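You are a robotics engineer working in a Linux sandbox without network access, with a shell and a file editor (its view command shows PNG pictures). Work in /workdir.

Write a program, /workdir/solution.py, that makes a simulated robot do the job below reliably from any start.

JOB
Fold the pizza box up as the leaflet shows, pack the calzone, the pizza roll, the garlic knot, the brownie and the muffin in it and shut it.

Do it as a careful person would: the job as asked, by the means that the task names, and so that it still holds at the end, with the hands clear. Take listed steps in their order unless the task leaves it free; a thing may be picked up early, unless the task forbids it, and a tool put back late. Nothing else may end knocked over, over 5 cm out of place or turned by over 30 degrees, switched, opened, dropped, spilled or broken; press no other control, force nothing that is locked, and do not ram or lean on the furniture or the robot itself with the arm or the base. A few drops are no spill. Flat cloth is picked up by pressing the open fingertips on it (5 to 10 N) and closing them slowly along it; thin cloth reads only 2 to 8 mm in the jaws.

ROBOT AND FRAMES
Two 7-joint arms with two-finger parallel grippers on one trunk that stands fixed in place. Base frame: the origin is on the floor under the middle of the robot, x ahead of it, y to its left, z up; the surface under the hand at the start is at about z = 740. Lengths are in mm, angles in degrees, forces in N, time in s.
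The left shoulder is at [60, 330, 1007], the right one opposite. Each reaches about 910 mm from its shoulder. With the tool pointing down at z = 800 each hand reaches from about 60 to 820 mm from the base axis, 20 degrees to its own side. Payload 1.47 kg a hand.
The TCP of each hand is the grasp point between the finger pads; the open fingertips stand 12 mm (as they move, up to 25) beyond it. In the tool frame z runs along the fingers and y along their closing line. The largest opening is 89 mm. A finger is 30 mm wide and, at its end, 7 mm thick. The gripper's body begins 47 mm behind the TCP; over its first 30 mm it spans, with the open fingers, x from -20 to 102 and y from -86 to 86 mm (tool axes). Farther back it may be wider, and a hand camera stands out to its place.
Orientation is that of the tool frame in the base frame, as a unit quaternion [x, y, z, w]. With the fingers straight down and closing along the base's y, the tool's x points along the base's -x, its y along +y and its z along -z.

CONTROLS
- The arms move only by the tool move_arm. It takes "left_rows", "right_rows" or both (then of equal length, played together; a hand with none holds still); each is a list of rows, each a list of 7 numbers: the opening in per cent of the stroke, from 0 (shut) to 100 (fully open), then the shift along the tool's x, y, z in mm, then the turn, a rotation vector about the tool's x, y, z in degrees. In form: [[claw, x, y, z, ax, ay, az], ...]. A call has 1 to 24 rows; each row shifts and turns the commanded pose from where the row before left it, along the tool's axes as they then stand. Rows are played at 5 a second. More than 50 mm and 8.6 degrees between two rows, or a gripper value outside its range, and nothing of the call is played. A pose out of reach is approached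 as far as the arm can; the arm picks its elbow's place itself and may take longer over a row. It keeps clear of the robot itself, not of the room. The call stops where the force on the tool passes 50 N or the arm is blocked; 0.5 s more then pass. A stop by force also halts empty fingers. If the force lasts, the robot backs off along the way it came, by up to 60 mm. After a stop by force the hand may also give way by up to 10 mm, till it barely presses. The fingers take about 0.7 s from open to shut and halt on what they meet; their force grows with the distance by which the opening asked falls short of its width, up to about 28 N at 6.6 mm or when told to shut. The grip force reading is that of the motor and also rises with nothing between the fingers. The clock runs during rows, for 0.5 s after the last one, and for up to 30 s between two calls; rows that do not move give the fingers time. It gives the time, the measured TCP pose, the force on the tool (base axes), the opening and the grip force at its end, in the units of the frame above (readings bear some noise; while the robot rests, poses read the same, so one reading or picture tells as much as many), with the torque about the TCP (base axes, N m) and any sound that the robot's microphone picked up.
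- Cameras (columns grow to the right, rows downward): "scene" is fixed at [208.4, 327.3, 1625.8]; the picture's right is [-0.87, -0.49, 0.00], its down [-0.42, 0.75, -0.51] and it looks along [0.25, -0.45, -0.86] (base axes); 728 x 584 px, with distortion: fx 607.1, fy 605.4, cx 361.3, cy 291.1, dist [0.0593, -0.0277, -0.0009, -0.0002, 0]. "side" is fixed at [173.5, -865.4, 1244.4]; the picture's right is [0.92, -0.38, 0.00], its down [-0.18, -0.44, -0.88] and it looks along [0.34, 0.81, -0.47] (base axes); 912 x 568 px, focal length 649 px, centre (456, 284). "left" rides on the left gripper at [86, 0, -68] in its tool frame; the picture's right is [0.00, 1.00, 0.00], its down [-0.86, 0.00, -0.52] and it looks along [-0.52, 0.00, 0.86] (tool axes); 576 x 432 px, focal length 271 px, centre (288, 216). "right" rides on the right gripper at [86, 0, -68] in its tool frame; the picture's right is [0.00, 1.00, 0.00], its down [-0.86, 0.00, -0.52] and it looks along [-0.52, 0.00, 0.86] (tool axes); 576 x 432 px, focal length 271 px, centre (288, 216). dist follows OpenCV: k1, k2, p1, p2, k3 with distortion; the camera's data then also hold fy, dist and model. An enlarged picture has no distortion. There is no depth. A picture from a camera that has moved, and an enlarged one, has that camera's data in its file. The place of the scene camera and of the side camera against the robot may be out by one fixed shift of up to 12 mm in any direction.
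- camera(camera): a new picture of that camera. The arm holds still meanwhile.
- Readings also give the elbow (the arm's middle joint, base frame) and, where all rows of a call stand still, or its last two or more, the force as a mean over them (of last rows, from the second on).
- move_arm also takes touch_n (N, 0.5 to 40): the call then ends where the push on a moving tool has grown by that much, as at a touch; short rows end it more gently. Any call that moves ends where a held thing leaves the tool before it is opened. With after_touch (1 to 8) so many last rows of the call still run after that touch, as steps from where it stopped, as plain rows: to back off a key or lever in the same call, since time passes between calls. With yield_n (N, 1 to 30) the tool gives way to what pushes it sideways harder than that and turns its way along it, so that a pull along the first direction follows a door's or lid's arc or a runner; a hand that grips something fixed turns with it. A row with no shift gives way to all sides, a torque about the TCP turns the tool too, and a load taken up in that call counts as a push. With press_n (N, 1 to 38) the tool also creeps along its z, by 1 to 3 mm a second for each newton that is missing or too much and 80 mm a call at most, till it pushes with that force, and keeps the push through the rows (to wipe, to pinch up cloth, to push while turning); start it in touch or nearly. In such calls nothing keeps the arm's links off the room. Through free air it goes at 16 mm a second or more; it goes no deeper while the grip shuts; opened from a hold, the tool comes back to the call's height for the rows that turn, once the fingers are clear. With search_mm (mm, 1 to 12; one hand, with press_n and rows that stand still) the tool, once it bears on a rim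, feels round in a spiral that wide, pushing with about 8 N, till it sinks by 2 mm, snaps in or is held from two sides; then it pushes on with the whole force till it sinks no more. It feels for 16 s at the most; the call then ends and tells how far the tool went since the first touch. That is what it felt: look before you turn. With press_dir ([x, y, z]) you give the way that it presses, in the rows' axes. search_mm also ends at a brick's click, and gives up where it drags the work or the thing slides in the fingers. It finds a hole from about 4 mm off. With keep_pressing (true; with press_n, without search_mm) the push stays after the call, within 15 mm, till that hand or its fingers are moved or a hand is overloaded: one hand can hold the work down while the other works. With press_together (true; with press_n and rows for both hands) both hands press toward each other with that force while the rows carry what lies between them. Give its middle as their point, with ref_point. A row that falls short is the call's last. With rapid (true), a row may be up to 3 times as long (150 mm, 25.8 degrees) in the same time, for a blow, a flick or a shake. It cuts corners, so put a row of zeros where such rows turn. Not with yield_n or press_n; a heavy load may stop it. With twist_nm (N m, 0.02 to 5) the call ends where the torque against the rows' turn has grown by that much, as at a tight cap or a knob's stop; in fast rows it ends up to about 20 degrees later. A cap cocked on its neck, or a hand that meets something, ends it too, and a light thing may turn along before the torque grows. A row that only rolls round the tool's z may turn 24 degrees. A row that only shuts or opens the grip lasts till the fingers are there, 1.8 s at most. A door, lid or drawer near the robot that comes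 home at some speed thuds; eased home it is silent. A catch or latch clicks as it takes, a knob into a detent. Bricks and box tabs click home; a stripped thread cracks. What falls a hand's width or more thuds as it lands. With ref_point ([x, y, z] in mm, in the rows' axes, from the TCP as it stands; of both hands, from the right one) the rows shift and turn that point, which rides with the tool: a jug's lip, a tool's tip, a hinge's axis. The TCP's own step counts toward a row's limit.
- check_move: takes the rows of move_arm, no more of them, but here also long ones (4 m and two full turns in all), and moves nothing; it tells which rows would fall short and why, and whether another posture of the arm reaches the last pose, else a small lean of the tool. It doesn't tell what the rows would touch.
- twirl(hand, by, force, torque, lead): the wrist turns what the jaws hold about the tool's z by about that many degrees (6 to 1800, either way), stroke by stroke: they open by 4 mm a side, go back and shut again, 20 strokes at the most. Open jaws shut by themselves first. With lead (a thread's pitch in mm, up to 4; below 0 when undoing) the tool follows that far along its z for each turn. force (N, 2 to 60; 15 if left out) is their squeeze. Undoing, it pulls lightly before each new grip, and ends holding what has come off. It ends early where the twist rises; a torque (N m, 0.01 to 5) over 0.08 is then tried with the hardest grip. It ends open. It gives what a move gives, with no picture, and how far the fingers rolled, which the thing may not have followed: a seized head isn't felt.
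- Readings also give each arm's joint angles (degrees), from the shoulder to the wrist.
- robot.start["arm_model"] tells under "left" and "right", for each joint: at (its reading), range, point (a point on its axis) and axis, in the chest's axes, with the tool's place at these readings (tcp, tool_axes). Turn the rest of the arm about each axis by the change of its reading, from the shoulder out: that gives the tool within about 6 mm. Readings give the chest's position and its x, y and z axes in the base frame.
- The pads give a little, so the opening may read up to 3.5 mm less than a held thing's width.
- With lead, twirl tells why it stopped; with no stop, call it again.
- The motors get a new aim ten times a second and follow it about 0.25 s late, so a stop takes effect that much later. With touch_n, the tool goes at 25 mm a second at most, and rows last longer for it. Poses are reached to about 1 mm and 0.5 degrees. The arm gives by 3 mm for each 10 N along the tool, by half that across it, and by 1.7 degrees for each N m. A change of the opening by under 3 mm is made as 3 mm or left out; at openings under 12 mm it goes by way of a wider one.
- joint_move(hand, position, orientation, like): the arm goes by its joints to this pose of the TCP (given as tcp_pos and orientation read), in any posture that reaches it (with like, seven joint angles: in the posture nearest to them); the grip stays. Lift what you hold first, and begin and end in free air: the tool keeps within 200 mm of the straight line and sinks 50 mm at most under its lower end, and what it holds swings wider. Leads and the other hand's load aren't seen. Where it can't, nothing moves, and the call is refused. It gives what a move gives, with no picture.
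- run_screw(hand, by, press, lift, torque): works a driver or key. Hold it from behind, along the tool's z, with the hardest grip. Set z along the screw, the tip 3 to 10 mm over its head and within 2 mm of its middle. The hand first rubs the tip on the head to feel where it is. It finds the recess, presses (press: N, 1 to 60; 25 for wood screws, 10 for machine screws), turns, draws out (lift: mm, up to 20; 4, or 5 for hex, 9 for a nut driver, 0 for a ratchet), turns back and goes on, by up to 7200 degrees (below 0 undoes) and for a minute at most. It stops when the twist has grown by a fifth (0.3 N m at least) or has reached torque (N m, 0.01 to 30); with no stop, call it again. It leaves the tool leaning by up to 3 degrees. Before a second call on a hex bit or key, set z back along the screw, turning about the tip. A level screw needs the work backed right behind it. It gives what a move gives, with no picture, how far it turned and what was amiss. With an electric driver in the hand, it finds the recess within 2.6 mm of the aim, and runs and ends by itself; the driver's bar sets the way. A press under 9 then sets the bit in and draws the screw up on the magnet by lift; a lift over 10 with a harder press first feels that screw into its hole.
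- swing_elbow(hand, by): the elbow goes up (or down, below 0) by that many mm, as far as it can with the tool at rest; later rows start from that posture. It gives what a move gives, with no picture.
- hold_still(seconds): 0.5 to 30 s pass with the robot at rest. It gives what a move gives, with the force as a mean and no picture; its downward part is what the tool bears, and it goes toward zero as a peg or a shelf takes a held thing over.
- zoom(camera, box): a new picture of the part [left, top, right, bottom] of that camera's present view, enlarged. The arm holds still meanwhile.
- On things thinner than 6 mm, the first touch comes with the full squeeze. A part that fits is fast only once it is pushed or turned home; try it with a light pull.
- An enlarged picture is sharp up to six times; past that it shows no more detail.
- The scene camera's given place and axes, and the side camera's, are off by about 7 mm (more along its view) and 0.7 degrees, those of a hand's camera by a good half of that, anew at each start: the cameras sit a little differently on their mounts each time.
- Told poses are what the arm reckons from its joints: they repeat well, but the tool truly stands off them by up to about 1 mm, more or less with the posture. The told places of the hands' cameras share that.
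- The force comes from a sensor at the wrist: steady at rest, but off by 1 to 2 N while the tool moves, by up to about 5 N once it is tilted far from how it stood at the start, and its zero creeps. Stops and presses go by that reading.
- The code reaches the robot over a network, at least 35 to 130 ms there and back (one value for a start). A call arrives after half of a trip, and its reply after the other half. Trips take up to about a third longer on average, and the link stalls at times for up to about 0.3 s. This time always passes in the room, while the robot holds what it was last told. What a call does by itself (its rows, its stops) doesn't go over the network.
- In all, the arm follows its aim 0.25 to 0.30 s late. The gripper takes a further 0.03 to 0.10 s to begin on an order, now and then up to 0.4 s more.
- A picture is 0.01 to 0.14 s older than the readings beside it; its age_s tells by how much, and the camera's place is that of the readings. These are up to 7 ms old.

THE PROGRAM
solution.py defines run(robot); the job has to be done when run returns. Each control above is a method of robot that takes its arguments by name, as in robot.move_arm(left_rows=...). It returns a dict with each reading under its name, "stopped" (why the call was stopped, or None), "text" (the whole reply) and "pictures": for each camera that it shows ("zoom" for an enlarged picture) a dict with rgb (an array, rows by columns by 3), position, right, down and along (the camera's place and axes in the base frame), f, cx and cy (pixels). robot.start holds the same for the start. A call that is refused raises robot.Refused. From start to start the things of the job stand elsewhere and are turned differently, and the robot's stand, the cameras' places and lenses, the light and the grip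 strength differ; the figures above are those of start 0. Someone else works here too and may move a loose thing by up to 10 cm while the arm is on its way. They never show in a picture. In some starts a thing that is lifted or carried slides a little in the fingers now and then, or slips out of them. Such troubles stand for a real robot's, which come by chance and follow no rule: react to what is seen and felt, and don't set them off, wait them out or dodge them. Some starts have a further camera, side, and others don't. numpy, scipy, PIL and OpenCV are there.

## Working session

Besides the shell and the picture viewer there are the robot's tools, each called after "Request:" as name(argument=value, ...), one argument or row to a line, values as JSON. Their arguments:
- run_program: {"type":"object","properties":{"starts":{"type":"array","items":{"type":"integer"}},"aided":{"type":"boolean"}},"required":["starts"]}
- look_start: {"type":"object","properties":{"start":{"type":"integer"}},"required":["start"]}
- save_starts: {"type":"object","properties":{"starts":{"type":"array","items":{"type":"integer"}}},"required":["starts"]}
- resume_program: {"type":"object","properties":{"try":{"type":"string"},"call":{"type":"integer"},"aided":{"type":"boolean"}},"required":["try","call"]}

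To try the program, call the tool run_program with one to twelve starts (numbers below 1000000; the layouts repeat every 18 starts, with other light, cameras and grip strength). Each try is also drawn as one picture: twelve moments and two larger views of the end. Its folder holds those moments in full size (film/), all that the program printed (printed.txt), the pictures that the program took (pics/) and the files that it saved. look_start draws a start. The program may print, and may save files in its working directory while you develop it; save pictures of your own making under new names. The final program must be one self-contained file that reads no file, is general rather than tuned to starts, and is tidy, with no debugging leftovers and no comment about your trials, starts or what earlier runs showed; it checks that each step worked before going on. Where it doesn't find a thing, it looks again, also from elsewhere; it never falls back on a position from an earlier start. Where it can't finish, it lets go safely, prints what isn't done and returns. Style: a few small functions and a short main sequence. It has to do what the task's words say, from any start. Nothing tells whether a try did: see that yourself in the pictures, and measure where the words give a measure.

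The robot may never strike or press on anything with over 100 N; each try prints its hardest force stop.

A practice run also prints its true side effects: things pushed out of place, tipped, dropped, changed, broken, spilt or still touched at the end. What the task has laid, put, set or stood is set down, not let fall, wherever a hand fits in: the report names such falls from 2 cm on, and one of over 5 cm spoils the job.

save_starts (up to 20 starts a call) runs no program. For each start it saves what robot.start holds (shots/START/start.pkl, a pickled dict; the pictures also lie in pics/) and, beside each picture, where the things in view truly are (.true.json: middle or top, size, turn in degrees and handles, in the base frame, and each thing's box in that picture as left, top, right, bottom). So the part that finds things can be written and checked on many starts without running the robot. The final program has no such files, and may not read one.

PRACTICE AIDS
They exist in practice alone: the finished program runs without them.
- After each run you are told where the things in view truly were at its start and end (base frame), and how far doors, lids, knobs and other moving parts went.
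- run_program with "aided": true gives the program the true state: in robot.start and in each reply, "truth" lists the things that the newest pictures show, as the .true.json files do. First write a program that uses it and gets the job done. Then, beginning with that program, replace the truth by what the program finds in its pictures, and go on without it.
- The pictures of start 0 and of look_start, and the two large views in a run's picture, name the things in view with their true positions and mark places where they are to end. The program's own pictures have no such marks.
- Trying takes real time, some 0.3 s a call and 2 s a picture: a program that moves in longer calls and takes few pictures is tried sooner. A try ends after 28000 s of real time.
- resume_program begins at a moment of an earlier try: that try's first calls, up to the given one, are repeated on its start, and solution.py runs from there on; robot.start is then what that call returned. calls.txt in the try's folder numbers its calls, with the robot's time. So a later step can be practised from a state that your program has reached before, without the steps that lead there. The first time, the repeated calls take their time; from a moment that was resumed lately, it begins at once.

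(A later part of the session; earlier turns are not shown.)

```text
truly, at the start (base frame, mm): pizza box middle [379.0, -92.0, 741.0], turned -178.0 degrees; calzone middle [333.0, 203.0, 764.0], turned -88.0 degrees; pizza box inside top [379.0, -94.0, 743.0], turned -178.0 degrees; pizza roll middle [435.0, 209.0, 763.0], turned -88.0 degrees; garlic knot middle [536.0, 212.0, 763.0], turned -88.0 degrees; brownie middle [385.0, 136.0, 763.0], turned -88.0 degrees; muffin middle [487.0, 139.0, 766.0], turned -88.0 degrees; bread board middle [436.0, 173.0, 746.0], turned -88.0 degrees; pizza box front wall middle [374.0, 24.0, 741.0], turned to -0.0 degrees (shut 90.0, open 0.0); pizza box wall top middle [373.0, 49.0, 741.0], turned to 0.0 degrees (shut 90.0, open 0.0); pizza box left side middle [490.0, -87.0, 741.0], turned to 0.0 degrees (shut 90.0, open 0.0); pizza box inner wall middle [372.0, 73.0, 741.0], turned to 0.0 degrees (shut 90.0, open 0.0); pizza box left front ear middle [485.0, 30.0, 741.0], turned to -0.0 degrees (shut 90.0, open 0.0); pizza box right side middle [269.0, -96.0, 741.0], turned to 0.0 degrees (shut 90.0, open 0.0); pizza box right front ear middle [264.0, 21.0, 741.0], turned to -0.0 degrees (shut 90.0, open 0.0); pizza box back wall middle [384.0, -208.0, 741.0], turned to -0.0 degrees (shut 90.0, open 0.0)
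truly, at the end (base frame, mm): pizza box middle [412.0, -75.0, 741.0], turned 174.0 degrees; calzone middle [411.0, -71.0, 755.0], turned 173.0 degrees; pizza box inside top [412.0, -76.0, 743.0], turned 174.0 degrees; pizza roll middle [366.0, -121.0, 754.0], turned -108.0 degrees; garlic knot middle [445.0, -127.0, 754.0], turned -111.0 degrees; brownie middle [377.0, -26.0, 754.0], turned -97.0 degrees; muffin middle [456.0, -33.0, 757.0], turned -109.0 degrees; pizza box wall top middle [422.0, 16.0, 785.0], turned to 75.0 degrees (shut 90.0, open 0.0); pizza box lid middle [412.0, -79.0, 782.0], turned to 91.2 degrees (shut 90.0, open 0.0); pizza box left back ear middle [467.0, -172.0, 763.0], turned to 90.7 degrees (shut 90.0, open 0.0); pizza box left lid wing middle [497.0, -86.0, 765.0], turned to 87.4 degrees (shut 90.0, open 0.0); pizza box left side middle [501.0, -84.0, 763.0], turned to 89.2 degrees (shut 90.0, open 0.0); pizza box inner wall middle [422.0, 12.0, 765.0], turned to 103.7 degrees (shut 90.0, open 0.0); pizza box lid flap middle [421.0, 5.0, 762.0], turned to 103.4 degrees (shut 90.0, open 0.0); pizza box front wall middle [423.0, 19.0, 763.0], turned to 89.6 degrees (shut 90.0, open 0.0); pizza box right front ear middle [360.0, 23.0, 763.0], turned to 89.6 degrees (shut 90.0, open 0.0)
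truly, parts that move: pizza box front wall turns from 90 (shut) to 0 (open) degrees: -0 at the start, -0.3 to 90.7 on the way, 89.6 at the end; pizza box wall top turns from 90 (shut) to 0 (open) degrees: 0 at the start, 0 to 81 on the way, 75 at the end; pizza box left side turns from 90 (shut) to 0 (open) degrees: 0 at the start, 0 to 136 on the way, 89.2 at the end; pizza box inner wall turns from 90 (shut) to 0 (open) degrees: 0 at the start, -4.5 to 127.5 on the way, 103.7 at the end; pizza box left front ear turns from 90 (shut) to 0 (open) degrees: -0 at the start, -3.4 to 159.1 on the way, 89.6 at the end; pizza box right side turns from 90 (shut) to 0 (open) degrees: 0 at the start, 0 to 137.6 on the way, 88.5 at the end; pizza box right front ear turns from 90 (shut) to 0 (open) degrees: -0 at the start, -4.5 to 158.1 on the way, 89.6 at the end; pizza box back wall turns from 90 (shut) to 0 (open) degrees: -0 at the start, -0.1 to 90.6 on the way, 89.5 at the end
Done: the box is folded, packed and shut.

start 252: the program ran to its end; ended at 642 s after 310 calls; force stops 0; side effects: none; picture: runs/126_start252/film.png
truly, at the start (base frame, mm): pizza box middle [493.0, -127.0, 741.0], turned 166.0 degrees; calzone middle [305.0, 168.0, 764.0], turned -72.0 degrees; pizza box inside top [493.0, -129.0, 743.0], turned 166.0 degrees; pizza roll middle [401.0, 203.0, 763.0], turned -72.0 degrees; garlic knot middle [498.0, 234.0, 763.0], turned -72.0 degrees; brownie middle [375.0, 119.0, 763.0], turned -72.0 degrees; muffin middle [472.0, 150.0, 766.0], turned -72.0 degrees; pizza box right side middle [386.0, -100.0, 741.0], turned to 0.0 degrees (shut 90.0, open 0.0); bread board middle [413.0, 169.0, 746.0], turned -72.0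 degrees; pizza box back wall middle [465.0, -239.0, 741.0], turned to -0.0 degrees (shut 90.0, open 0.0); pizza box front wall middle [521.0, -15.0, 741.0], turned to -0.0 degrees (shut 90.0, open 0.0); pizza box right back ear middle [358.0, -212.0, 741.0], turned to 0.0 degrees (shut 90.0, open 0.0); pizza box right front ear middle [415.0, 14.0, 741.0], turned to -0.0 degrees (shut 90.0, open 0.0); pizza box wall top middle [527.0, 10.0, 741.0], turned to 0.0 degrees (shut 90.0, open 0.0); pizza box left side middle [601.0, -154.0, 741.0], turned to 0.0 degrees (shut 90.0, open 0.0); pizza box inner wall middle [533.0, 33.0, 741.0], turned to 0.0 degrees (shut 90.0, open 0.0)
truly, at the end (base frame, mm): pizza box middle [412.0, -76.0, 741.0], turned 174.0 degrees; calzone middle [414.0, -73.0, 755.0], turned 175.0 degrees; pizza box inside top [411.0, -78.0, 743.0], turned 174.0 degrees; pizza roll middle [373.0, -124.0, 754.0], turned -91.0 degrees; garlic knot middle [449.0, -129.0, 754.0], turned -92.0 degrees; brownie middle [458.0, -37.0, 754.0], turned -95.0 degrees; muffin middle [379.0, -25.0, 757.0], turned -92.0 degrees; pizza box wall top middle [421.0, 14.0, 785.0], turned to 75.5 degrees (shut 90.0, open 0.0); pizza box lid middle [411.0, -81.0, 782.0], turned to 91.0 degrees (shut 90.0, open 0.0); pizza box left back ear middle [467.0, -173.0, 763.0], turned to 91.1 degrees (shut 90.0, open 0.0); pizza box left lid wing middle [496.0, -87.0, 765.0], turned to 87.4 degrees (shut 90.0, open 0.0); pizza box left side middle [500.0, -85.0, 763.0], turned to 89.1 degrees (shut 90.0, open 0.0); pizza box inner wall middle [421.0, 11.0, 765.0], turned to 103.3 degrees (shut 90.0, open 0.0); pizza box lid flap middle [420.0, 3.0, 763.0], turned to 103.4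 degrees (shut 90.0, open 0.0); pizza box front wall middle [421.0, 18.0, 763.0], turned to 89.5 degrees (shut 90.0, open 0.0); pizza box left front ear middle [483.0, 8.0, 763.0], turned to 89.6 degrees (shut 90.0, open 0.0)
truly, parts that move: pizza box right side turns from 90 (shut) to 0 (open) degrees: 0 at the start, 0 to 137.2 on the way, 88.5 at the end; pizza box back wall turns from 90 (shut) to 0 (open) degrees: -0 at the start, -0.4 to 90.6 on the way, 89.3 at the end; pizza box front wall turns from 90 (shut) to 0 (open) degrees: -0 at the start, -0.3 to 90.7 on the way, 89.5 at the end; pizza box right back ear turns from 90 (shut) to 0 (open) degrees: 0 at the start, -4 to 160.5 on the way, 90.9 at the end; pizza box right front ear turns from 90 (shut) to 0 (open) degrees: -0 at the start, -3.9 to 158.9 on the way, 89.6 at the end; pizza box wall top turns from 90 (shut) to 0 (open) degrees: 0 at the start, 0 to 81.2 on the way, 75.5 at the end; pizza box left side turns from 90 (shut) to 0 (open) degrees: 0 at the start, 0 to 135.9 on the way, 89.1 at the end; pizza box inner wall turns from 90 (shut) to 0 (open) degrees: 0 at the start, -4 to 128.7 on the way, 103.3 at the end
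Done: the box is folded, packed and shut.

start 253: the program ran to its end; ended at 641 s after 311 calls; force stops 0; side effects: none; picture: runs/126_start253/film.png
truly, at the start (base frame, mm): pizza box middle [458.0, -161.0, 741.0], turned 176.0 degrees; calzone middle [328.0, 196.0, 764.0], turned -84.0 degrees; pizza box inside top [458.0, -162.0, 743.0], turned 176.0 degrees; pizza roll middle [429.0, 211.0, 763.0], turned -84.0 degrees; garlic knot middle [530.0, 223.0, 763.0], turned -84.0 degrees; brownie middle [386.0, 134.0, 763.0], turned -84.0 degrees; muffin middle [487.0, 145.0, 766.0], turned -84.0 degrees; pizza box right front ear middle [355.0, -36.0, 741.0], turned to -0.0 degrees (shut 90.0, open 0.0); bread board middle [433.0, 175.0, 746.0], turned -84.0 degrees; pizza box front wall middle [465.0, -45.0, 741.0], turned to -0.0 degrees (shut 90.0, open 0.0); pizza box wall top middle [467.0, -20.0, 741.0], turned to 0.0 degrees (shut 90.0, open 0.0); pizza box inner wall middle [468.0, 4.0, 741.0], turned to 0.0 degrees (shut 90.0, open 0.0); pizza box right side middle [347.0, -153.0, 741.0], turned to 0.0 degrees (shut 90.0, open 0.0); pizza box left front ear middle [576.0, -50.0, 741.0], turned to -0.0 degrees (shut 90.0, open 0.0); pizza box left side middle [568.0, -168.0, 741.0], turned to 0.0 degrees (shut 90.0, open 0.0); pizza box right back ear middle [340.0, -268.0, 741.0], turned to 0.0 degrees (shut 90.0, open 0.0)
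truly, at the end (base frame, mm): pizza box middle [409.0, -76.0, 741.0], turned 173.0 degrees; calzone middle [409.0, -74.0, 755.0], turned 173.0 degrees; pizza box inside top [409.0, -77.0, 743.0], turned 173.0 degrees; pizza roll middle [363.0, -122.0, 754.0], turned -105.0 degrees; garlic knot middle [443.0, -131.0, 754.0], turned -106.0 degrees; brownie middle [374.0, -27.0, 754.0], turned -96.0 degrees; muffin middle [453.0, -33.0, 757.0], turned -107.0 degrees; pizza box wall top middle [421.0, 15.0, 785.0], turned to 74.7 degrees (shut 90.0, open 0.0); pizza box lid middle [409.0, -80.0, 783.0], turned to 90.3 degrees (shut 90.0, open 0.0); pizza box left back ear middle [463.0, -174.0, 763.0], turned to 90.0 degrees (shut 90.0, open 0.0); pizza box left lid wing middle [494.0, -88.0, 766.0], turned to 87.3 degrees (shut 90.0, open 0.0); pizza box left side middle [498.0, -87.0, 763.0], turned to 89.0 degrees (shut 90.0, open 0.0); pizza box lid flap middle [419.0, 4.0, 765.0], turned to 103.4 degrees (shut 90.0, open 0.0); pizza box inner wall middle [420.0, 11.0, 765.0], turned to 104.0 degrees (shut 90.0, open 0.0); pizza box front wall middle [421.0, 18.0, 763.0], turned to 89.6 degrees (shut 90.0, open 0.0); pizza box left front ear middle [482.0, 7.0, 763.0], turned to 89.6 degrees (shut 90.0, open 0.0)
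truly, parts that move: pizza box right front ear turns from 90 (shut) to 0 (open) degrees: -0 at the start, -4.5 to 160.3 on the way, 89.6 at the end; pizza box front wall turns from 90 (shut) to 0 (open) degrees: -0 at the start, -0.3 to 90.6 on the way, 89.6 at the end; pizza box wall top turns from 90 (shut) to 0 (open) degrees: 0 at the start, 0 to 81 on the way, 74.7 at the end; pizza box inner wall turns from 90 (shut) to 0 (open) degrees: 0 at the start, -4.2 to 129.9 on the way, 104 at the end; pizza box right side turns from 90 (shut) to 0 (open) degrees: 0 at the start, 0 to 137.6 on the way, 88.5 at the end; pizza box left front ear turns from 90 (shut) to 0 (open) degrees: -0 at the start, -4.5 to 159.6 on the way, 89.6 at the end; pizza box left side turns from 90 (shut) to 0 (open) degrees: 0 at the start, 0 to 136.5 on the way, 89 at the end; pizza box right back ear turns from 90 (shut) to 0 (open) degrees: 0 at the start, -4.7 to 162.7 on the way, 92.2 at the end
Done: the box is folded, packed and shut.

start 254: the program ran to its end; ended at 638 s after 309 calls; force stops 0; side effects: none; picture: runs/126_start254/film.png
truly, at the start (base frame, mm): pizza box middle [448.0, -166.0, 741.0], turned 153.0 degrees; calzone middle [325.0, 188.0, 764.0], turned -87.0 degrees; pizza box inside top [448.0, -167.0, 743.0], turned 153.0 degrees; pizza roll middle [426.0, 196.0, 763.0], turned -87.0 degrees; garlic knot middle [528.0, 200.0, 763.0], turned -87.0 degrees; brownie middle [379.0, 121.0, 763.0], turned -87.0 degrees; muffin middle [481.0, 126.0, 766.0], turned -87.0 degrees; pizza box right side middle [350.0, -116.0, 741.0], turned to 0.0 degrees (shut 90.0, open 0.0); bread board middle [428.0, 160.0, 746.0], turned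 -87.0 degrees; pizza box right front ear middle [403.0, -11.0, 741.0], turned to -0.0 degrees (shut 90.0, open 0.0); pizza box right back ear middle [298.0, -219.0, 741.0], turned to 0.0 degrees (shut 90.0, open 0.0); pizza box front wall middle [500.0, -62.0, 741.0], turned to -0.0 degrees (shut 90.0, open 0.0); pizza box back wall middle [397.0, -269.0, 741.0], turned to -0.0 degrees (shut 90.0, open 0.0); pizza box wall top middle [512.0, -40.0, 741.0], turned to 0.0 degrees (shut 90.0, open 0.0); pizza box inner wall middle [523.0, -18.0, 741.0], turned to 0.0 degrees (shut 90.0, open 0.0); dishtowel middle [677.0, 156.0, 768.0], its own corners [[634.0, 176.0, 741.0], [664.0, 237.0, 766.0], [632.0, 220.0, 768.0], [717.0, 38.0, 754.0]], 16% lying open
truly, at the end (base frame, mm): pizza box middle [409.0, -79.0, 741.0], turned 172.0 degrees; calzone middle [408.0, -78.0, 755.0], turned 172.0 degrees; pizza box inside top [409.0, -80.0, 743.0], turned 172.0 degrees; pizza roll middle [361.0, -122.0, 754.0], turned -109.0 degrees; garlic knot middle [442.0, -133.0, 754.0], turned -114.0 degrees; brownie middle [374.0, -28.0, 754.0], turned -98.0 degrees; muffin middle [453.0, -37.0, 757.0], turned -110.0 degrees; pizza box wall top middle [422.0, 11.0, 785.0], turned to 75.2 degrees (shut 90.0, open 0.0); pizza box lid middle [408.0, -83.0, 782.0], turned to 91.0 degrees (shut 90.0, open 0.0); pizza box left lid wing middle [493.0, -93.0, 766.0], turned to 87.4 degrees (shut 90.0, open 0.0); pizza box left back ear middle [460.0, -178.0, 763.0], turned to 89.8 degrees (shut 90.0, open 0.0); pizza box left side middle [497.0, -91.0, 763.0], turned to 89.1 degrees (shut 90.0, open 0.0); pizza box inner wall middle [421.0, 8.0, 765.0], turned to 103.5 degrees (shut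 90.0, open 0.0); pizza box lid flap middle [420.0, 0.0, 763.0], turned to 103.4 degrees (shut 90.0, open 0.0); pizza box front wall middle [422.0, 15.0, 763.0], turned to 89.6 degrees (shut 90.0, open 0.0); pizza box left front ear middle [483.0, 3.0, 763.0], turned to 89.6 degrees (shut 90.0, open 0.0)
truly, parts that move: pizza box right side turns from 90 (shut) to 0 (open) degrees: 0 at the start, 0 to 137.6 on the way, 88.5 at the end; pizza box right front ear turns from 90 (shut) to 0 (open) degrees: -0 at the start, -4.5 to 158.5 on the way, 89.6 at the end; pizza box right back ear turns from 90 (shut) to 0 (open) degrees: 0 at the start, -4.7 to 158.7 on the way, 90.2 at the end; pizza box front wall turns from 90 (shut) to 0 (open) degrees: -0 at the start, -0.3 to 90.7 on the way, 89.6 at the end; pizza box back wall turns from 90 (shut) to 0 (open) degrees: -0 at the start, -0.2 to 90.1 on the way, 90.1 at the end; pizza box wall top turns from 90 (shut) to 0 (open) degrees: 0 at the start, 0 to 81.3 on the way, 75.2 at the end; pizza box inner wall turns from 90 (shut) to 0 (open) degrees: 0 at the start, -4.2 to 127 on the way, 103.5 at the end; pizza box lid flap turns from 90 (shut) to 0 (open) degrees: 0 at the start, -0.2 to 172 on the way, 103.4 at the end
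Done: the box is folded, packed and shut.

start 255: the program ran to its end; ended at 633 s after 308 calls; force stops 0; side effects: none; picture: runs/126_start255/film.png
truly, at the start (base frame, mm): pizza box middle [438.0, -147.0, 741.0], turned 179.0 degrees; calzone middle [314.0, 191.0, 764.0], turned -82.0 degrees; pizza box inside top [438.0, -149.0, 743.0], turned 179.0 degrees; pizza roll middle [415.0, 209.0, 763.0], turned -82.0 degrees; garlic knot middle [516.0, 223.0, 763.0], turned -82.0 degrees; brownie middle [374.0, 130.0, 763.0], turned -82.0 degrees; muffin middle [476.0, 144.0, 766.0], turned -82.0 degrees; pizza box front wall middle [440.0, -32.0, 741.0], turned to -0.0 degrees (shut 90.0, open 0.0); pizza box wall top middle [440.0, -7.0, 741.0], turned to 0.0 degrees (shut 90.0, open 0.0); pizza box left side middle [549.0, -149.0, 741.0], turned to 0.0 degrees (shut 90.0, open 0.0); pizza box inner wall middle [440.0, 18.0, 741.0], turned to 0.0 degrees (shut 90.0, open 0.0); pizza box left front ear middle [550.0, -31.0, 741.0], turned to -0.0 degrees (shut 90.0, open 0.0); pizza box right side middle [327.0, -146.0, 741.0], turned to 0.0 degrees (shut 90.0, open 0.0); pizza box right front ear middle [329.0, -28.0, 741.0], turned to -0.0 degrees (shut 90.0, open 0.0); pizza box back wall middle [437.0, -263.0, 741.0], turned to -0.0 degrees (shut 90.0, open 0.0); pizza box left back ear middle [547.0, -264.0, 741.0], turned to 0.0 degrees (shut 90.0, open 0.0)
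truly, at the end (base frame, mm): pizza box middle [404.0, -75.0, 741.0], turned 174.0 degrees; calzone middle [404.0, -71.0, 755.0], turned 174.0 degrees; pizza box inside top [404.0, -77.0, 743.0], turned 174.0 degrees; pizza roll middle [363.0, -122.0, 754.0], turned -103.0 degrees; garlic knot middle [441.0, -126.0, 754.0], turned -107.0 degrees; brownie middle [449.0, -35.0, 754.0], turned -96.0 degrees; muffin middle [371.0, -25.0, 757.0], turned -103.0 degrees; pizza box wall top middle [413.0, 15.0, 785.0], turned to 75.7 degrees (shut 90.0, open 0.0); pizza box lid middle [404.0, -80.0, 781.0], turned to 91.4 degrees (shut 90.0, open 0.0); pizza box left back ear middle [460.0, -171.0, 763.0], turned to 91.9 degrees (shut 90.0, open 0.0); pizza box left lid wing middle [489.0, -86.0, 765.0], turned to 87.4 degrees (shut 90.0, open 0.0); pizza box left side middle [493.0, -84.0, 763.0], turned to 89.2 degrees (shut 90.0, open 0.0); pizza box inner wall middle [412.0, 12.0, 765.0], turned to 103.1 degrees (shut 90.0, open 0.0); pizza box lid flap middle [412.0, 4.0, 762.0], turned to 103.3 degrees (shut 90.0, open 0.0); pizza box front wall middle [413.0, 19.0, 763.0], turned to 89.5 degrees (shut 90.0, open 0.0); pizza box left front ear middle [475.0, 9.0, 763.0], turned to 89.6 degrees (shut 90.0, open 0.0)
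truly, parts that move: pizza box front wall turns from 90 (shut) to 0 (open) degrees: -0 at the start, -0.3 to 90.6 on the way, 89.5 at the end; pizza box wall top turns from 90 (shut) to 0 (open) degrees: 0 at the start, 0 to 81.4 on the way, 75.7 at the end; pizza box left side turns from 90 (shut) to 0 (open) degrees: 0 at the start, 0 to 135.9 on the way, 89.2 at the end; pizza box inner wall turns from 90 (shut) to 0 (open) degrees: 0 at the start, -3.7 to 125.2 on the way, 103.1 at the end; pizza box left front ear turns from 90 (shut) to 0 (open) degrees: -0 at the start, -3.1 to 158.9 on the way, 89.6 at the end; pizza box right side turns from 90 (shut) to 0 (open) degrees: 0 at the start, 0 to 138.1 on the way, 88.5 at the end; pizza box right front ear turns from 90 (shut) to 0 (open) degrees: -0 at the start, -5.2 to 159.7 on the way, 89.6 at the end; pizza box back wall turns from 90 (shut) to 0 (open) degrees: -0 at the start, -0.3 to 90.6 on the way, 90.4 at the end
Done: the box is folded, packed and shut.

start 256: the program ran to its end; ended at 639 s after 309 calls; force stops 0; side effects: none; picture: runs/126_start256/film.png
truly, at the start (base frame, mm): pizza box middle [351.0, -175.0, 741.0], turned -179.0 degrees; calzone middle [315.0, 192.0, 764.0], turned -89.0 degrees; pizza box inside top [351.0, -176.0, 743.0], turned -179.0 degrees; pizza roll middle [417.0, 196.0, 763.0], turned -89.0 degrees; garlic knot middle [519.0, 197.0, 763.0], turned -89.0 degrees; brownie middle [367.0, 123.0, 763.0], turned -89.0 degrees; muffin middle [469.0, 124.0, 766.0], turned -89.0 degrees; pizza box left side middle [462.0, -172.0, 741.0], turned to 0.0 degrees (shut 90.0, open 0.0); pizza box left front ear middle [459.0, -55.0,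 741.0], turned to -0.0 degrees (shut 90.0, open 0.0); pizza box front wall middle [349.0, -59.0, 741.0], turned to -0.0 degrees (shut 90.0, open 0.0); pizza box wall top middle [348.0, -34.0, 741.0], turned to 0.0 degrees (shut 90.0, open 0.0); pizza box inner wall middle [348.0, -10.0, 741.0], turned to 0.0 degrees (shut 90.0, open 0.0); pizza box left back ear middle [464.0, -287.0, 741.0], turned to 0.0 degrees (shut 90.0, open 0.0); pizza box back wall middle [354.0, -290.0, 741.0], turned to -0.0 degrees (shut 90.0, open 0.0); bread board middle [417.0, 160.0, 746.0], turned -89.0 degrees; pizza box right side middle [240.0, -177.0, 741.0], turned to 0.0 degrees (shut 90.0, open 0.0)
truly, at the end (base frame, mm): pizza box middle [413.0, -75.0, 741.0], turned 173.0 degrees; calzone middle [413.0, -72.0, 755.0], turned 174.0 degrees; pizza box inside top [413.0, -77.0, 743.0], turned 173.0 degrees; pizza roll middle [368.0, -119.0, 754.0], turned -110.0 degrees; garlic knot middle [447.0, -126.0, 754.0], turned -112.0 degrees; brownie middle [379.0, -25.0, 754.0], turned -96.0 degrees; muffin middle [456.0, -32.0, 757.0], turned -109.0 degrees; pizza box wall top middle [424.0, 16.0, 785.0], turned to 75.4 degrees (shut 90.0, open 0.0); pizza box lid middle [412.0, -79.0, 782.0], turned to 91.3 degrees (shut 90.0, open 0.0); pizza box left back ear middle [467.0, -173.0, 763.0], turned to 89.9 degrees (shut 90.0, open 0.0); pizza box left lid wing middle [497.0, -87.0, 765.0], turned to 87.4 degrees (shut 90.0, open 0.0); pizza box left side middle [502.0, -85.0, 763.0], turned to 89.1 degrees (shut 90.0, open 0.0); pizza box inner wall middle [423.0, 12.0, 765.0], turned to 103.3 degrees (shut 90.0, open 0.0); pizza box lid flap middle [422.0, 4.0, 762.0], turned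 to 103.4 degrees (shut 90.0, open 0.0); pizza box front wall middle [424.0, 19.0, 763.0], turned to 89.5 degrees (shut 90.0, open 0.0); pizza box right front ear middle [362.0, 23.0, 763.0], turned to 89.6 degrees (shut 90.0, open 0.0)
truly, parts that move: pizza box left side turns from 90 (shut) to 0 (open) degrees: 0 at the start, 0 to 135.8 on the way, 89.1 at the end; pizza box left front ear turns from 90 (shut) to 0 (open) degrees: -0 at the start, -2.9 to 158.6 on the way, 89.6 at the end; pizza box front wall turns from 90 (shut) to 0 (open) degrees: -0 at the start, -0.3 to 90.6 on the way, 89.5 at the end; pizza box wall top turns from 90 (shut) to 0 (open) degrees: 0 at the start, 0 to 81.3 on the way, 75.4 at the end; pizza box inner wall turns from 90 (shut) to 0 (open) degrees: 0 at the start, -4.7 to 126.9 on the way, 103.3 at the end; pizza box left back ear turns from 90 (shut) to 0 (open) degrees: 0 at the start, -2.9 to 158.9 on the way, 89.9 at the end; pizza box back wall turns from 90 (shut) to 0 (open) degrees: -0 at the start, -0.4 to 90.6 on the way, 89.9 at the end; pizza box right side turns from 90 (shut) to 0 (open) degrees: 0 at the start, 0 to 137.9 on the way, 88.5 at the end
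Done: the box is folded, packed and shut.
```

View /workdir/runs/126_start250/film.png

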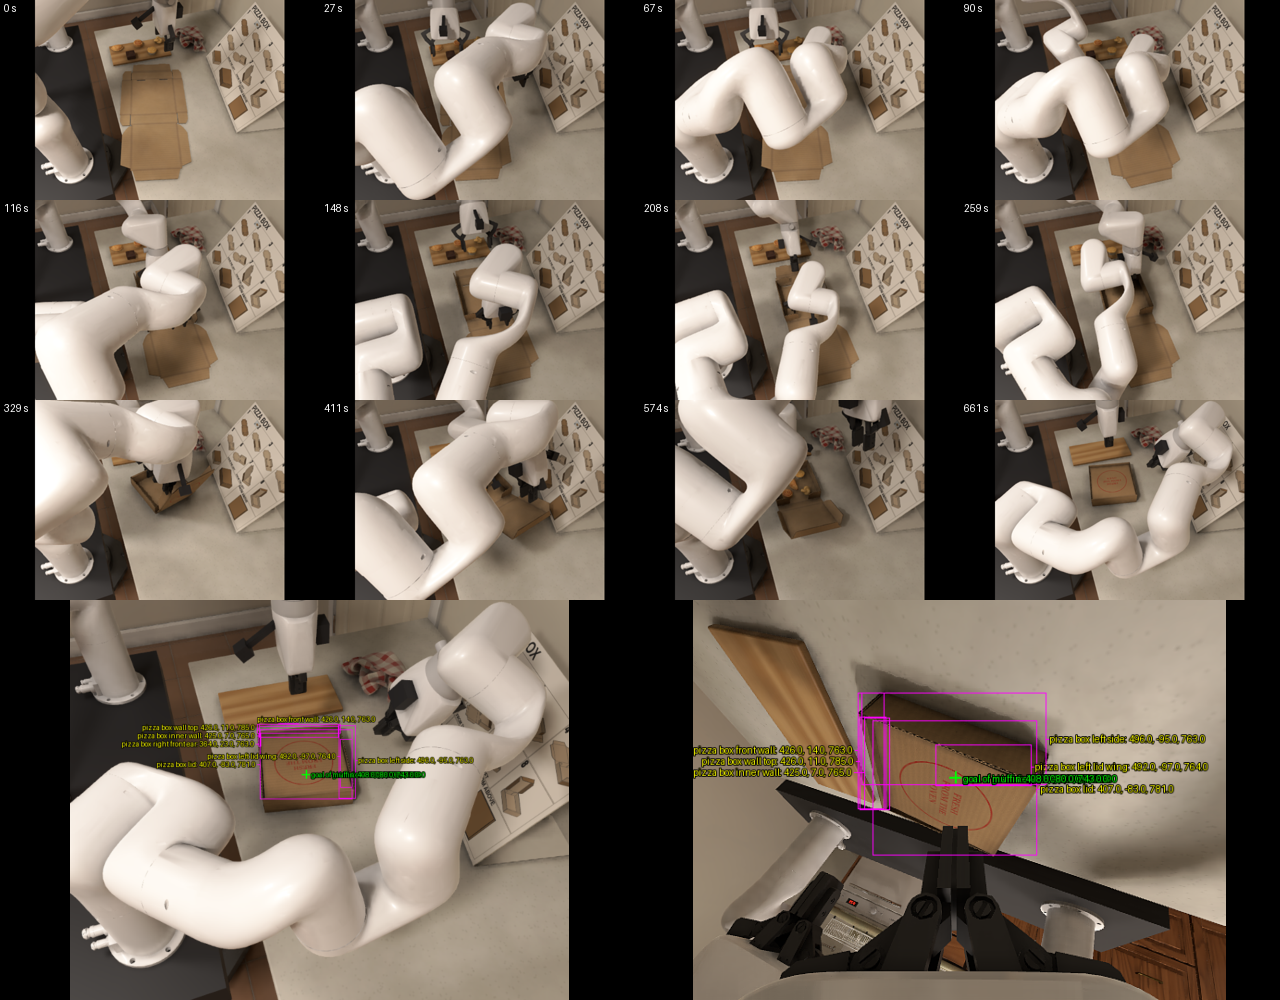

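```bash
cd /workdir; ls runs/126_start248; head -c 600 runs/126_start248/calls.txt; echo; for s in 245 246 247 248 250; do echo $s; grep -n "joint_move\|swing" runs/126_start$s/calls.txt | cut -c1-80; done; cat src/e_food.py src/f_shut.py
```

```text
calls.txt
film
film.png
pics
printed.txt
solution.py
1 4.0 s joint_move
2 6.5 s joint_move
3 7.7 s move_arm
4 7.8 s camera
5 13.2 s move_arm
6 15.2 s move_arm
7 15.3 s camera
8 19.7 s move_arm
9 19.8 s camera
10 23.7 s move_arm
11 25.7 s joint_move
12 27.9 s move_arm
13 29.3 s move_arm
14 30.5 s move_arm
15 30.6 s camera
16 33.0 s move_arm
17 34.4 s move_arm
18 36.0 s move_arm
19 37.0 s move_arm
20 37.8 s move_arm
21 39.7 s move_arm
22 41.7 s move_arm
23 43.6 s move_arm
24 45.0 s move_arm
25 46.4 s move_arm
26 48.0 s move_arm
27 52.8 s move_arm
28 59.3 s hold_still
29 61.0 s move_arm
30 62.1 s move_arm
31 63.5 s move_arm
32 66.4 s move_arm
33 67
245
1:1 4.6 s joint_move
2:2 7.0 s joint_move
11:11 27.1 s joint_move
192:192 378.1 s joint_move
211:211 422.7 s joint_move
230:230 459.2 s joint_move
249:249 495.8 s joint_move
269:269 533.4 s joint_move
288:288 568.8 s joint_move
313:313 609.4 s joint_move
321:321 623.4 s swing_elbow
246
1:1 4.0 s joint_move
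2:2 7.2 s joint_move
11:11 27.3 s joint_move
173:173 362.3 s joint_move
192:192 406.0 s joint_move
211:211 444.1 s joint_move
230:230 482.2 s joint_move
248:248 517.0 s joint_move
272:272 558.4 s joint_move
280:280 573.1 s swing_elbow
247
1:1 4.0 s joint_move
2:2 6.0 s joint_move
11:11 25.4 s joint_move
180:180 362.4 s joint_move
199:199 404.1 s joint_move
219:219 442.1 s joint_move
238:238 478.9 s joint_move
262:262 522.5 s joint_move
280:280 557.2 s joint_move
304:304 596.9 s joint_move
312:312 611.7 s swing_elbow
248
1:1 4.0 s joint_move
2:2 6.5 s joint_move
11:11 25.7 s joint_move
176:176 359.9 s joint_move
196:196 402.0 s joint_move
215:215 443.7 s joint_move
234:234 481.6 s joint_move
253:253 519.0 s joint_move
272:272 555.9 s joint_move
290:290 591.3 s joint_move
314:314 633.1 s joint_move
322:322 647.2 s swing_elbow
250
1:1 4.1 s joint_move
2:2 6.8 s joint_move
11:11 27.0 s joint_move
180:180 370.0 s joint_move
204:204 425.1 s joint_move
223:223 462.6 s joint_move
242:242 500.1 s joint_move
260:260 535.7 s joint_move
284:284 576.1 s joint_move
292:292 590.5 s swing_elbow


# ---------------------------------------------------------------- packing

PLACES = [(0, 0), (-39, -48), (39, -48), (-39, 47), (39, 47), (-39, 0), (39, 0), (0, 47), (0, -48)]
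BOARD, FLOOR = 12, 3
FINGERS = np.array([(across, side) for across in np.linspace(-15, 15, 5) for side in (-1, 1)])


def look_for_food(eye, foods):
    """Looks over the board and the table round the box, from one place after another, for the first of the foods."""
    food = foods[0]
    for point in ([430, 200, 1040], [430, 100, 1080], [350, 200, 1020], [510, 200, 1020]):
        view = eye.look_from(point, 90)
        seen = eye.foods(view, foods, (440, 130), (190, 210), BOARD)
        seen = {name: s for name, s in seen.items() if eye.box.clearance(s.place) > 8}
        if food.name in seen:
            place = seen[food.name].place
            brown = eye.sees_brown(view, [(*p, TABLE + BOARD) for p in place + 36 * ARC[:24]])
            if not np.any(brown[:12] & brown[12:]):
                seen.update(eye.foods(view, [food], place, (45, 45), 0, within=20))
            return seen
    return {}


def look_in_box(eye, foods, aside=0):
    """The places (u, v) of those of the foods that are in the box, by name."""
    seen = eye.foods(eye.find_box(RIM, -20, 10 + aside, 180), foods, eye.box.centre[:2], (100, 100), FLOOR)
    return {name: eye.box.local([*s.place, TABLE])[:2] for name, s in seen.items() if eye.box.clearance(s.place) < -15}


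def best_grip(box, food, seen):
    """The yaw that suits the food's shape and leaves the fingers most room beside the box and the rest; that room."""
    def room(yaw):
        fingers = place + turned(FINGERS * [1, food.width / 2 + 18], yaw)
        gaps = [-cv2.pointPolygonTest(other, tuple(point), True) for point in fingers for other in others]
        return min(12, *map(box.clearance, fingers), *gaps)

    place, yaw, _ = seen[food.name]
    others = [np.float32(seen[f.name].place + turned(f.shape, seen[f.name].yaw))
              for f in FOODS if f is not food and f.name in seen]
    every = 15 if food.shape is ROUND else 90 if food.shape is SQUARE else 180
    yaws = sorted(np.arange((yaw - 40) % every + 40, 220, every), key=lambda y: abs(y - 90 - box.yaw))
    return max(yaws, key=room), max(map(room, yaws))


def holds_food(arms):
    readings = [arms.call("hold_still", seconds=0.5)["left_gripper_force"] for _ in range(3)]
    print('   holds', arms.width("left"), readings)  # DEV
    return np.mean(readings) > 0.55


def pick(arms, eye, food, sighting, yaw, attempt):
    """Takes a light hold of the food, unless it is no longer there. Tells whether that worked."""
    (place, _, level), axes = sighting, join([0, 0, yaw])
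    above = tip_pose([*place, TABLE + 50], axes, (food.width + 17) / MM_PER_CLAW)
    hover(arms, "left", above, 85)
    if attempt % 3 < 2 and not eye.foods(eye.view(), [food], place, (40, 40), level, within=13, least=0.15):
        return False
    arms.touch("left", (level - 55) * Z, 3)
    felt = 50 + arms.aim["left"][0][2] - above[0][2]
    print('   floor', level, felt, arms.force("left"))  # DEV
    if level + 6 < felt < BOARD + 4:
        off_board = axes[:, 1] * np.sign(-axes[1, 1])
        arms.move({"left": [arms.shifted("left", 2 * Z), arms.shifted("left", 2 * Z + 28 * off_board)]}, 4, touch_n=5)
    if felt > level + 6:
        return False
    gap = food.gap - attempt % 3 * 0.8
    arms.work("left", arms.shifted("left", 5 * Z), arms.shifted("left", 5 * Z, gap / MM_PER_CLAW))
    return holds_food(arms)


def put(arms, box, place):
    """Carries the held food low over the front wall and sets it down at that place. Tells whether it came along."""
    (position, held, claw), axes = arms.aim["left"], join([0, 0, box.yaw + 90])
    (u, v, _), height = box.local(position), 50 if box.clearance(position[:2]) > 50 else 58
    way = [(u, v, height), (u, min(v, 170), height), (place[0], 150, height), (place[0], 130, 58), (place[0], 47, 58),
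           (place[0], max(place[1], 25), 37), (*place, 37)]
    arms.move({"left": [tip_pose(box.at(*way[0]), held, claw), *[tip_pose(box.at(*p), axes, claw) for p in way]]}, 20)
    print('   carried', arms.width("left"), arms.now["left_gripper_force"], arms.force("left"))  # DEV
    arms.touch("left", -31 * Z, 3)
    return holds_food(arms)


def pack_first(arms, eye, waiting, packed):
    """Tries to add the first waiting food to the packed ones, whose places it brings up to date."""
    food = waiting[0]
    place = max(PLACES, key=lambda p: min([58] + [np.hypot(*np.subtract(p, q)) for q in packed.values()]))
    for attempt in range(4):
        seen, picked = look_for_food(eye, waiting), False
        if food.name in seen:
            yaw, room = best_grip(eye.box, food, seen)
            if room < 2 and len(waiting) > 1:
                return
            picked = pick(arms, eye, food, seen[food.name], yaw, attempt)
        set_down = picked and put(arms, eye.box, place)
        arms.work("left", arms.shifted("left", claw=max(arms.aim["left"][2], (food.width + 6) / MM_PER_CLAW)))
        if picked or not seen or attempt:
            inside = look_in_box(eye, [f for f in FOODS if f is food or f.name in packed], attempt % 3 * 20)
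            if set_down or len(inside) > len(packed):
                return packed.update({food.name: place, **inside})


def pack(arms, eye):
    """Packs the foods in their order; one that cannot be taken now waits for the others."""
    arms.work("left", on_front(eye.box, 30))
    waiting, packed = FOODS, look_in_box(eye, [])
    for _ in range(12):
        pack_first(arms, eye, waiting, packed)
        waiting = [food for food in waiting[1:] + waiting[:1] if food.name not in packed]
        if not waiting:
            return
    raise Failed("not in the box: " + ", ".join(food.name for food in waiting))


# ---------------------------------------------------------------- shutting

def at_wing(box, hand, lid, out, lift=0):
    """The pose with a fingertip's corner that far out beside the hand's wing; the other left finger lies on the lid."""
    side, lid = SIDE[hand], Lid(box, 88, lid)
    axes = box.axes @ rot(X, 22 * side) @ rot(Y, 22 * side) @ join([0, 0, 50 if hand == "left" else -180])
    claw = (22.5 + lift) / (axes[:, 1] @ lid.axes[:, 2]) / MM_PER_CLAW if hand == "left" else 0
    return tip_pose(lid.at(side * out, 120, 21) + 15 * axes[:, 0], axes, claw, 1)


def guide_wings(arms, eye):
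    """Squeezes both wings in and leads the lid down by them until they are inside the side walls."""
    VIEW[0] = 'scene'; VIEW[1] = (0, -20, 80); VIEW[2] = 450  # DEV
    box = eye.box

    def both(*way, step=8):
        """Moves both hands along the way and tells how hard the one that does most presses down."""
        stopped = arms.move({hand: [at_wing(box, hand, *place) for place in way] for hand in HANDS}, step)
        log(arms, 'arc %s' % (way[-1],), hand='right', box=box, pic=True)  # DEV
        return np.inf if stopped else max(arms.force(hand)[2] for hand in HANDS)

    arms.travel("left", at_wing(box, "left", 40, 180, 10))
    arms.travel("left", at_wing(box, "left", 40, 104, 10), at_wing(box, "left", 40, 104), step=12)
    log(arms, 'holds', hand='left', box=box, pic=False)  # DEV
    lid = Lid(box, 88, 40)
    arms.work("right", lid.astride((143, -12), (143, 50)), lid.astride((185, -20), (205, 45)), step=20)
    hover(arms, "right", at_wing(box, "right", 40, 122), 260)
    log(arms, 'beside', hand='right', box=box, pic=True)  # DEV
    for out in (72, 67):
        both((40, 102), (40, out), step=6)
        if both((50, out), (60, out)) < 13 and both((68, out), (75, out)) < 13:
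            break
        both((50, out), (40, out))
    else:
        raise Failed("the lid's wings do not go inside the walls")
    both((75, out, 10), (75, 100, 10))
    arms.travel("right", arms.shifted("right", box.axes @ [10, -100, 100]))


def feel_lid(arms, box, first, last):
    """Lowers the shut left fingers between these heights until they touch the lid; gives the height they end at."""
    arms.travel("left", tip_pose(box.at(0, 50, first), box.axes @ DOWN, 0))
    arms.touch("left", (last - first) * Z)
    log(arms, 'felt', hand='left', box=box, pic=True)  # DEV
    return arms.pose("left")[0][2] - 24.4 - TABLE


def press_lid(arms, eye):
    """Presses the lid home and feels whether it stays there."""
    VIEW[0] = 'scene'; VIEW[1] = (0, -20, 80); VIEW[2] = 450  # DEV
    box = eye.box
    rise(arms, "left", 240)
    if feel_lid(arms, box, 215, 65) > 125:
        raise Failed("the lid has sprung open")
    for seconds in (6, 15):
        if arms.move({"left": [tip_pose(box.at(0, 50, 43), box.axes @ DOWN, 0)]}, step=4, touch_n=14):
            raise Failed("something keeps the lid from shutting")
        log(arms, 'press', hand='left', box=box, pic=True)  # DEV
        arms.call("hold_still", seconds=seconds)
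        rise(arms, "left", 110)
        arms.call("hold_still", seconds=4)
        if 38 < feel_lid(arms, box, 75, 35) < 49:
            return rise(arms, "left", 200)
    raise Failed("the lid does not stay shut")
```

Request:
run_program(
  starts=[257,258,259,260,261,262,263,264,265,266,267,274],
)

```text
start 257: the program ran to its end; ended at 630 s after 311 calls; force stops 0; side effects: none; picture: runs/127_start257/film.png
truly, at the start (base frame, mm): pizza box middle [374.0, -173.0, 741.0], turned 171.0 degrees; calzone middle [301.0, 192.0, 764.0], turned -83.0 degrees; pizza box inside top [374.0, -175.0, 743.0], turned 171.0 degrees; pizza roll middle [402.0, 209.0, 763.0], turned -83.0 degrees; garlic knot middle [503.0, 221.0, 763.0], turned -83.0 degrees; brownie middle [361.0, 131.0, 763.0], turned -83.0 degrees; muffin middle [462.0, 144.0, 766.0], turned -83.0 degrees; pizza box left front ear middle [503.0, -75.0, 741.0], turned to -0.0 degrees (shut 90.0, open 0.0); pizza box front wall middle [393.0, -59.0, 741.0], turned to -0.0 degrees (shut 90.0, open 0.0); pizza box left side middle [484.0, -191.0, 741.0], turned to 0.0 degrees (shut 90.0, open 0.0); pizza box wall top middle [397.0, -34.0, 741.0], turned to 0.0 degrees (shut 90.0, open 0.0); pizza box inner wall middle [401.0, -10.0, 741.0], turned to 0.0 degrees (shut 90.0, open 0.0); pizza box right front ear middle [284.0, -39.0, 741.0], turned to -0.0 degrees (shut 90.0, open 0.0); pizza box right side middle [265.0, -155.0, 741.0], turned to 0.0 degrees (shut 90.0, open 0.0); pizza box left back ear middle [465.0, -305.0, 741.0], turned to 0.0 degrees (shut 90.0, open 0.0); pizza box back wall middle [356.0, -287.0, 741.0], turned to -0.0 degrees (shut 90.0, open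 0.0)
truly, at the end (base frame, mm): pizza box middle [412.0, -75.0, 741.0], turned 172.0 degrees; calzone middle [410.0, -71.0, 755.0], turned 171.0 degrees; pizza box inside top [412.0, -77.0, 743.0], turned 172.0 degrees; pizza roll middle [364.0, -119.0, 754.0], turned -105.0 degrees; garlic knot middle [443.0, -127.0, 754.0], turned -106.0 degrees; brownie middle [455.0, -35.0, 754.0], turned -98.0 degrees; muffin middle [377.0, -25.0, 757.0], turned -105.0 degrees; pizza box wall top middle [424.0, 15.0, 785.0], turned to 75.0 degrees (shut 90.0, open 0.0); pizza box lid middle [411.0, -80.0, 781.0], turned to 91.7 degrees (shut 90.0, open 0.0); pizza box left back ear middle [464.0, -174.0, 763.0], turned to 90.0 degrees (shut 90.0, open 0.0); pizza box left lid wing middle [496.0, -89.0, 764.0], turned to 87.4 degrees (shut 90.0, open 0.0); pizza box left side middle [500.0, -87.0, 763.0], turned to 89.2 degrees (shut 90.0, open 0.0); pizza box inner wall middle [424.0, 11.0, 765.0], turned to 103.7 degrees (shut 90.0, open 0.0); pizza box lid flap middle [423.0, 4.0, 761.0], turned to 103.3 degrees (shut 90.0, open 0.0); pizza box front wall middle [425.0, 18.0, 763.0], turned to 89.6 degrees (shut 90.0, open 0.0); pizza box right front ear middle [363.0, 23.0, 763.0], turned to 89.6 degrees (shut 90.0, open 0.0)
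truly, parts that move: pizza box left front ear turns from 90 (shut) to 0 (open) degrees: -0 at the start, -2.2 to 160.4 on the way, 89.6 at the end; pizza box front wall turns from 90 (shut) to 0 (open) degrees: -0 at the start, -0.3 to 90.7 on the way, 89.6 at the end; pizza box left side turns from 90 (shut) to 0 (open) degrees: 0 at the start, 0 to 135.4 on the way, 89.2 at the end; pizza box wall top turns from 90 (shut) to 0 (open) degrees: 0 at the start, 0 to 81 on the way, 75 at the end; pizza box inner wall turns from 90 (shut) to 0 (open) degrees: 0 at the start, -4.7 to 127.2 on the way, 103.7 at the end; pizza box right front ear turns from 90 (shut) to 0 (open) degrees: -0 at the start, -5.1 to 157.7 on the way, 89.6 at the end; pizza box right side turns from 90 (shut) to 0 (open) degrees: 0 at the start, 0 to 138 on the way, 88.5 at the end; pizza box left back ear turns from 90 (shut) to 0 (open) degrees: 0 at the start, -2.2 to 158.5 on the way, 90 at the end
Done: the box is folded, packed and shut.

start 258: the program ran to its end; ended at 639 s after 307 calls; force stops 0; side effects: none; picture: runs/127_start258/film.png
truly, at the start (base frame, mm): pizza box middle [459.0, -137.0, 741.0], turned 174.0 degrees; calzone middle [334.0, 194.0, 764.0], turned -93.0 degrees; pizza box inside top [459.0, -139.0, 743.0], turned 174.0 degrees; pizza roll middle [436.0, 191.0, 763.0], turned -93.0 degrees; garlic knot middle [538.0, 186.0, 763.0], turned -93.0 degrees; brownie middle [381.0, 122.0, 763.0], turned -93.0 degrees; muffin middle [483.0, 117.0, 766.0], turned -93.0 degrees; pizza box right side middle [349.0, -126.0, 741.0], turned to 0.0 degrees (shut 90.0, open 0.0); pizza box front wall middle [471.0, -22.0, 741.0], turned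 to -0.0 degrees (shut 90.0, open 0.0); pizza box back wall middle [447.0, -252.0, 741.0], turned to -0.0 degrees (shut 90.0, open 0.0); pizza box left side middle [569.0, -148.0, 741.0], turned to 0.0 degrees (shut 90.0, open 0.0); pizza box wall top middle [473.0, 3.0, 741.0], turned to 0.0 degrees (shut 90.0, open 0.0); pizza box right back ear middle [337.0, -240.0, 741.0], turned to 0.0 degrees (shut 90.0, open 0.0); pizza box right front ear middle [361.0, -8.0, 741.0], turned to -0.0 degrees (shut 90.0, open 0.0); pizza box inner wall middle [476.0, 27.0, 741.0], turned to 0.0 degrees (shut 90.0, open 0.0); pizza box left back ear middle [557.0, -263.0, 741.0], turned to 0.0 degrees (shut 90.0, open 0.0)
truly, at the end (base frame, mm): pizza box middle [410.0, -77.0, 741.0], turned 174.0 degrees; calzone middle [411.0, -74.0, 755.0], turned 174.0 degrees; pizza box inside top [410.0, -79.0, 743.0], turned 174.0 degrees; pizza roll middle [366.0, -125.0, 754.0], turned -114.0 degrees; garlic knot middle [443.0, -134.0, 754.0], turned -112.0 degrees; brownie middle [373.0, -28.0, 754.0], turned -96.0 degrees; muffin middle [452.0, -36.0, 757.0], turned -114.0 degrees; pizza box wall top middle [420.0, 13.0, 785.0], turned to 76.4 degrees (shut 90.0, open 0.0); pizza box lid middle [409.0, -82.0, 781.0], turned to 91.5 degrees (shut 90.0, open 0.0); pizza box left back ear middle [464.0, -175.0, 763.0], turned to 89.9 degrees (shut 90.0, open 0.0); pizza box left lid wing middle [494.0, -89.0, 765.0], turned to 87.4 degrees (shut 90.0, open 0.0); pizza box left side middle [499.0, -87.0, 763.0], turned to 89.1 degrees (shut 90.0, open 0.0); pizza box inner wall middle [419.0, 9.0, 765.0], turned to 102.4 degrees (shut 90.0, open 0.0); pizza box lid flap middle [419.0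, 2.0, 762.0], turned to 103.4 degrees (shut 90.0, open 0.0); pizza box front wall middle [420.0, 16.0, 763.0], turned to 89.5 degrees (shut 90.0, open 0.0); pizza box left front ear middle [482.0, 6.0, 763.0], turned to 89.6 degrees (shut 90.0, open 0.0)
truly, parts that move: pizza box right side turns from 90 (shut) to 0 (open) degrees: 0 at the start, 0 to 137.4 on the way, 88.5 at the end; pizza box front wall turns from 90 (shut) to 0 (open) degrees: -0 at the start, -0.3 to 90.7 on the way, 89.5 at the end; pizza box back wall turns from 90 (shut) to 0 (open) degrees: -0 at the start, -0.2 to 90.6 on the way, 90.6 at the end; pizza box left side turns from 90 (shut) to 0 (open) degrees: 0 at the start, 0 to 136.4 on the way, 89.1 at the end; pizza box wall top turns from 90 (shut) to 0 (open) degrees: 0 at the start, 0 to 82.6 on the way, 76.4 at the end; pizza box right back ear turns from 90 (shut) to 0 (open) degrees: 0 at the start, -4.3 to 160.9 on the way, 91.7 at the end; pizza box right front ear turns from 90 (shut) to 0 (open) degrees: -0 at the start, -4.1 to 159 on the way, 89.6 at the end; pizza box inner wall turns from 90 (shut) to 0 (open) degrees: 0 at the start, -3.7 to 130.2 on the way, 102.4 at the end
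Done: the box is folded, packed and shut.

start 259: the program ran to its end; ended at 652 s after 312 calls; force stops 0; side effects: none; picture: runs/127_start259/film.png
truly, at the start (base frame, mm): pizza box middle [450.0, -160.0, 741.0], turned 170.0 degrees; calzone middle [325.0, 204.0, 764.0], turned -87.0 degrees; pizza box inside top [450.0, -161.0, 743.0], turned 170.0 degrees; pizza roll middle [427.0, 213.0, 763.0], turned -87.0 degrees; garlic knot middle [529.0, 218.0, 763.0], turned -87.0 degrees; brownie middle [379.0, 138.0, 763.0], turned -87.0 degrees; muffin middle [481.0, 144.0, 766.0], turned -87.0 degrees; pizza box front wall middle [470.0, -46.0, 741.0], turned to -0.0 degrees (shut 90.0, open 0.0); pizza box wall top middle [474.0, -21.0, 741.0], turned to 0.0 degrees (shut 90.0, open 0.0); pizza box inner wall middle [478.0, 3.0, 741.0], turned to 0.0 degrees (shut 90.0, open 0.0); pizza box right side middle [341.0, -141.0, 741.0], turned to 0.0 degrees (shut 90.0, open 0.0); pizza box right front ear middle [361.0, -25.0, 741.0], turned to -0.0 degrees (shut 90.0, open 0.0); pizza box left side middle [559.0, -179.0, 741.0], turned to 0.0 degrees (shut 90.0, open 0.0); pizza box left front ear middle [579.0, -62.0, 741.0], turned to -0.0 degrees (shut 90.0, open 0.0); pizza box back wall middle [430.0, -274.0, 741.0], turned to -0.0 degrees (shut 90.0, open 0.0); bread board middle [429.0, 177.0, 746.0], turned -87.0 degrees
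truly, at the end (base frame, mm): pizza box middle [408.0, -76.0, 741.0], turned 174.0 degrees; calzone middle [407.0, -73.0, 755.0], turned 174.0 degrees; pizza box inside top [408.0, -77.0, 743.0], turned 174.0 degrees; pizza roll middle [363.0, -120.0, 754.0], turned -106.0 degrees; garlic knot middle [442.0, -130.0, 754.0], turned -109.0 degrees; brownie middle [371.0, -26.0, 754.0], turned -96.0 degrees; muffin middle [451.0, -33.0, 757.0], turned -108.0 degrees; pizza box wall top middle [418.0, 15.0, 786.0], turned to 73.9 degrees (shut 90.0, open 0.0); pizza box lid middle [407.0, -80.0, 781.0], turned to 91.7 degrees (shut 90.0, open 0.0); pizza box left back ear middle [463.0, -173.0, 763.0], turned to 90.0 degrees (shut 90.0, open 0.0); pizza box left lid wing middle [492.0, -87.0, 764.0], turned to 87.4 degrees (shut 90.0, open 0.0); pizza box left side middle [497.0, -85.0, 763.0], turned to 89.2 degrees (shut 90.0, open 0.0); pizza box inner wall middle [417.0, 11.0, 765.0], turned to 104.8 degrees (shut 90.0, open 0.0); pizza box lid flap middle [416.0, 4.0, 761.0], turned to 103.3 degrees (shut 90.0, open 0.0); pizza box front wall middle [418.0, 18.0, 763.0], turned to 89.6 degrees (shut 90.0, open 0.0); pizza box left front ear middle [479.0, 8.0, 763.0], turned to 89.6 degrees (shut 90.0, open 0.0)
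truly, parts that move: pizza box front wall turns from 90 (shut) to 0 (open) degrees: -0 at the start, -0.3 to 90.7 on the way, 89.6 at the end; pizza box wall top turns from 90 (shut) to 0 (open) degrees: 0 at the start, 0 to 80.6 on the way, 73.9 at the end; pizza box inner wall turns from 90 (shut) to 0 (open) degrees: 0 at the start, -3.5 to 132 on the way, 104.8 at the end; pizza box right side turns from 90 (shut) to 0 (open) degrees: 0 at the start, 0 to 137.7 on the way, 88.4 at the end; pizza box right front ear turns from 90 (shut) to 0 (open) degrees: -0 at the start, -4.6 to 157.2 on the way, 89.6 at the end; pizza box left side turns from 90 (shut) to 0 (open) degrees: 0 at the start, 0 to 137 on the way, 89.2 at the end; pizza box left front ear turns from 90 (shut) to 0 (open) degrees: -0 at the start, -5.5 to 159.1 on the way, 89.6 at the end; pizza box back wall turns from 90 (shut) to 0 (open) degrees: -0 at the start, -0.1 to 90.6 on the way, 90.6 at the end
Done: the box is folded, packed and shut.

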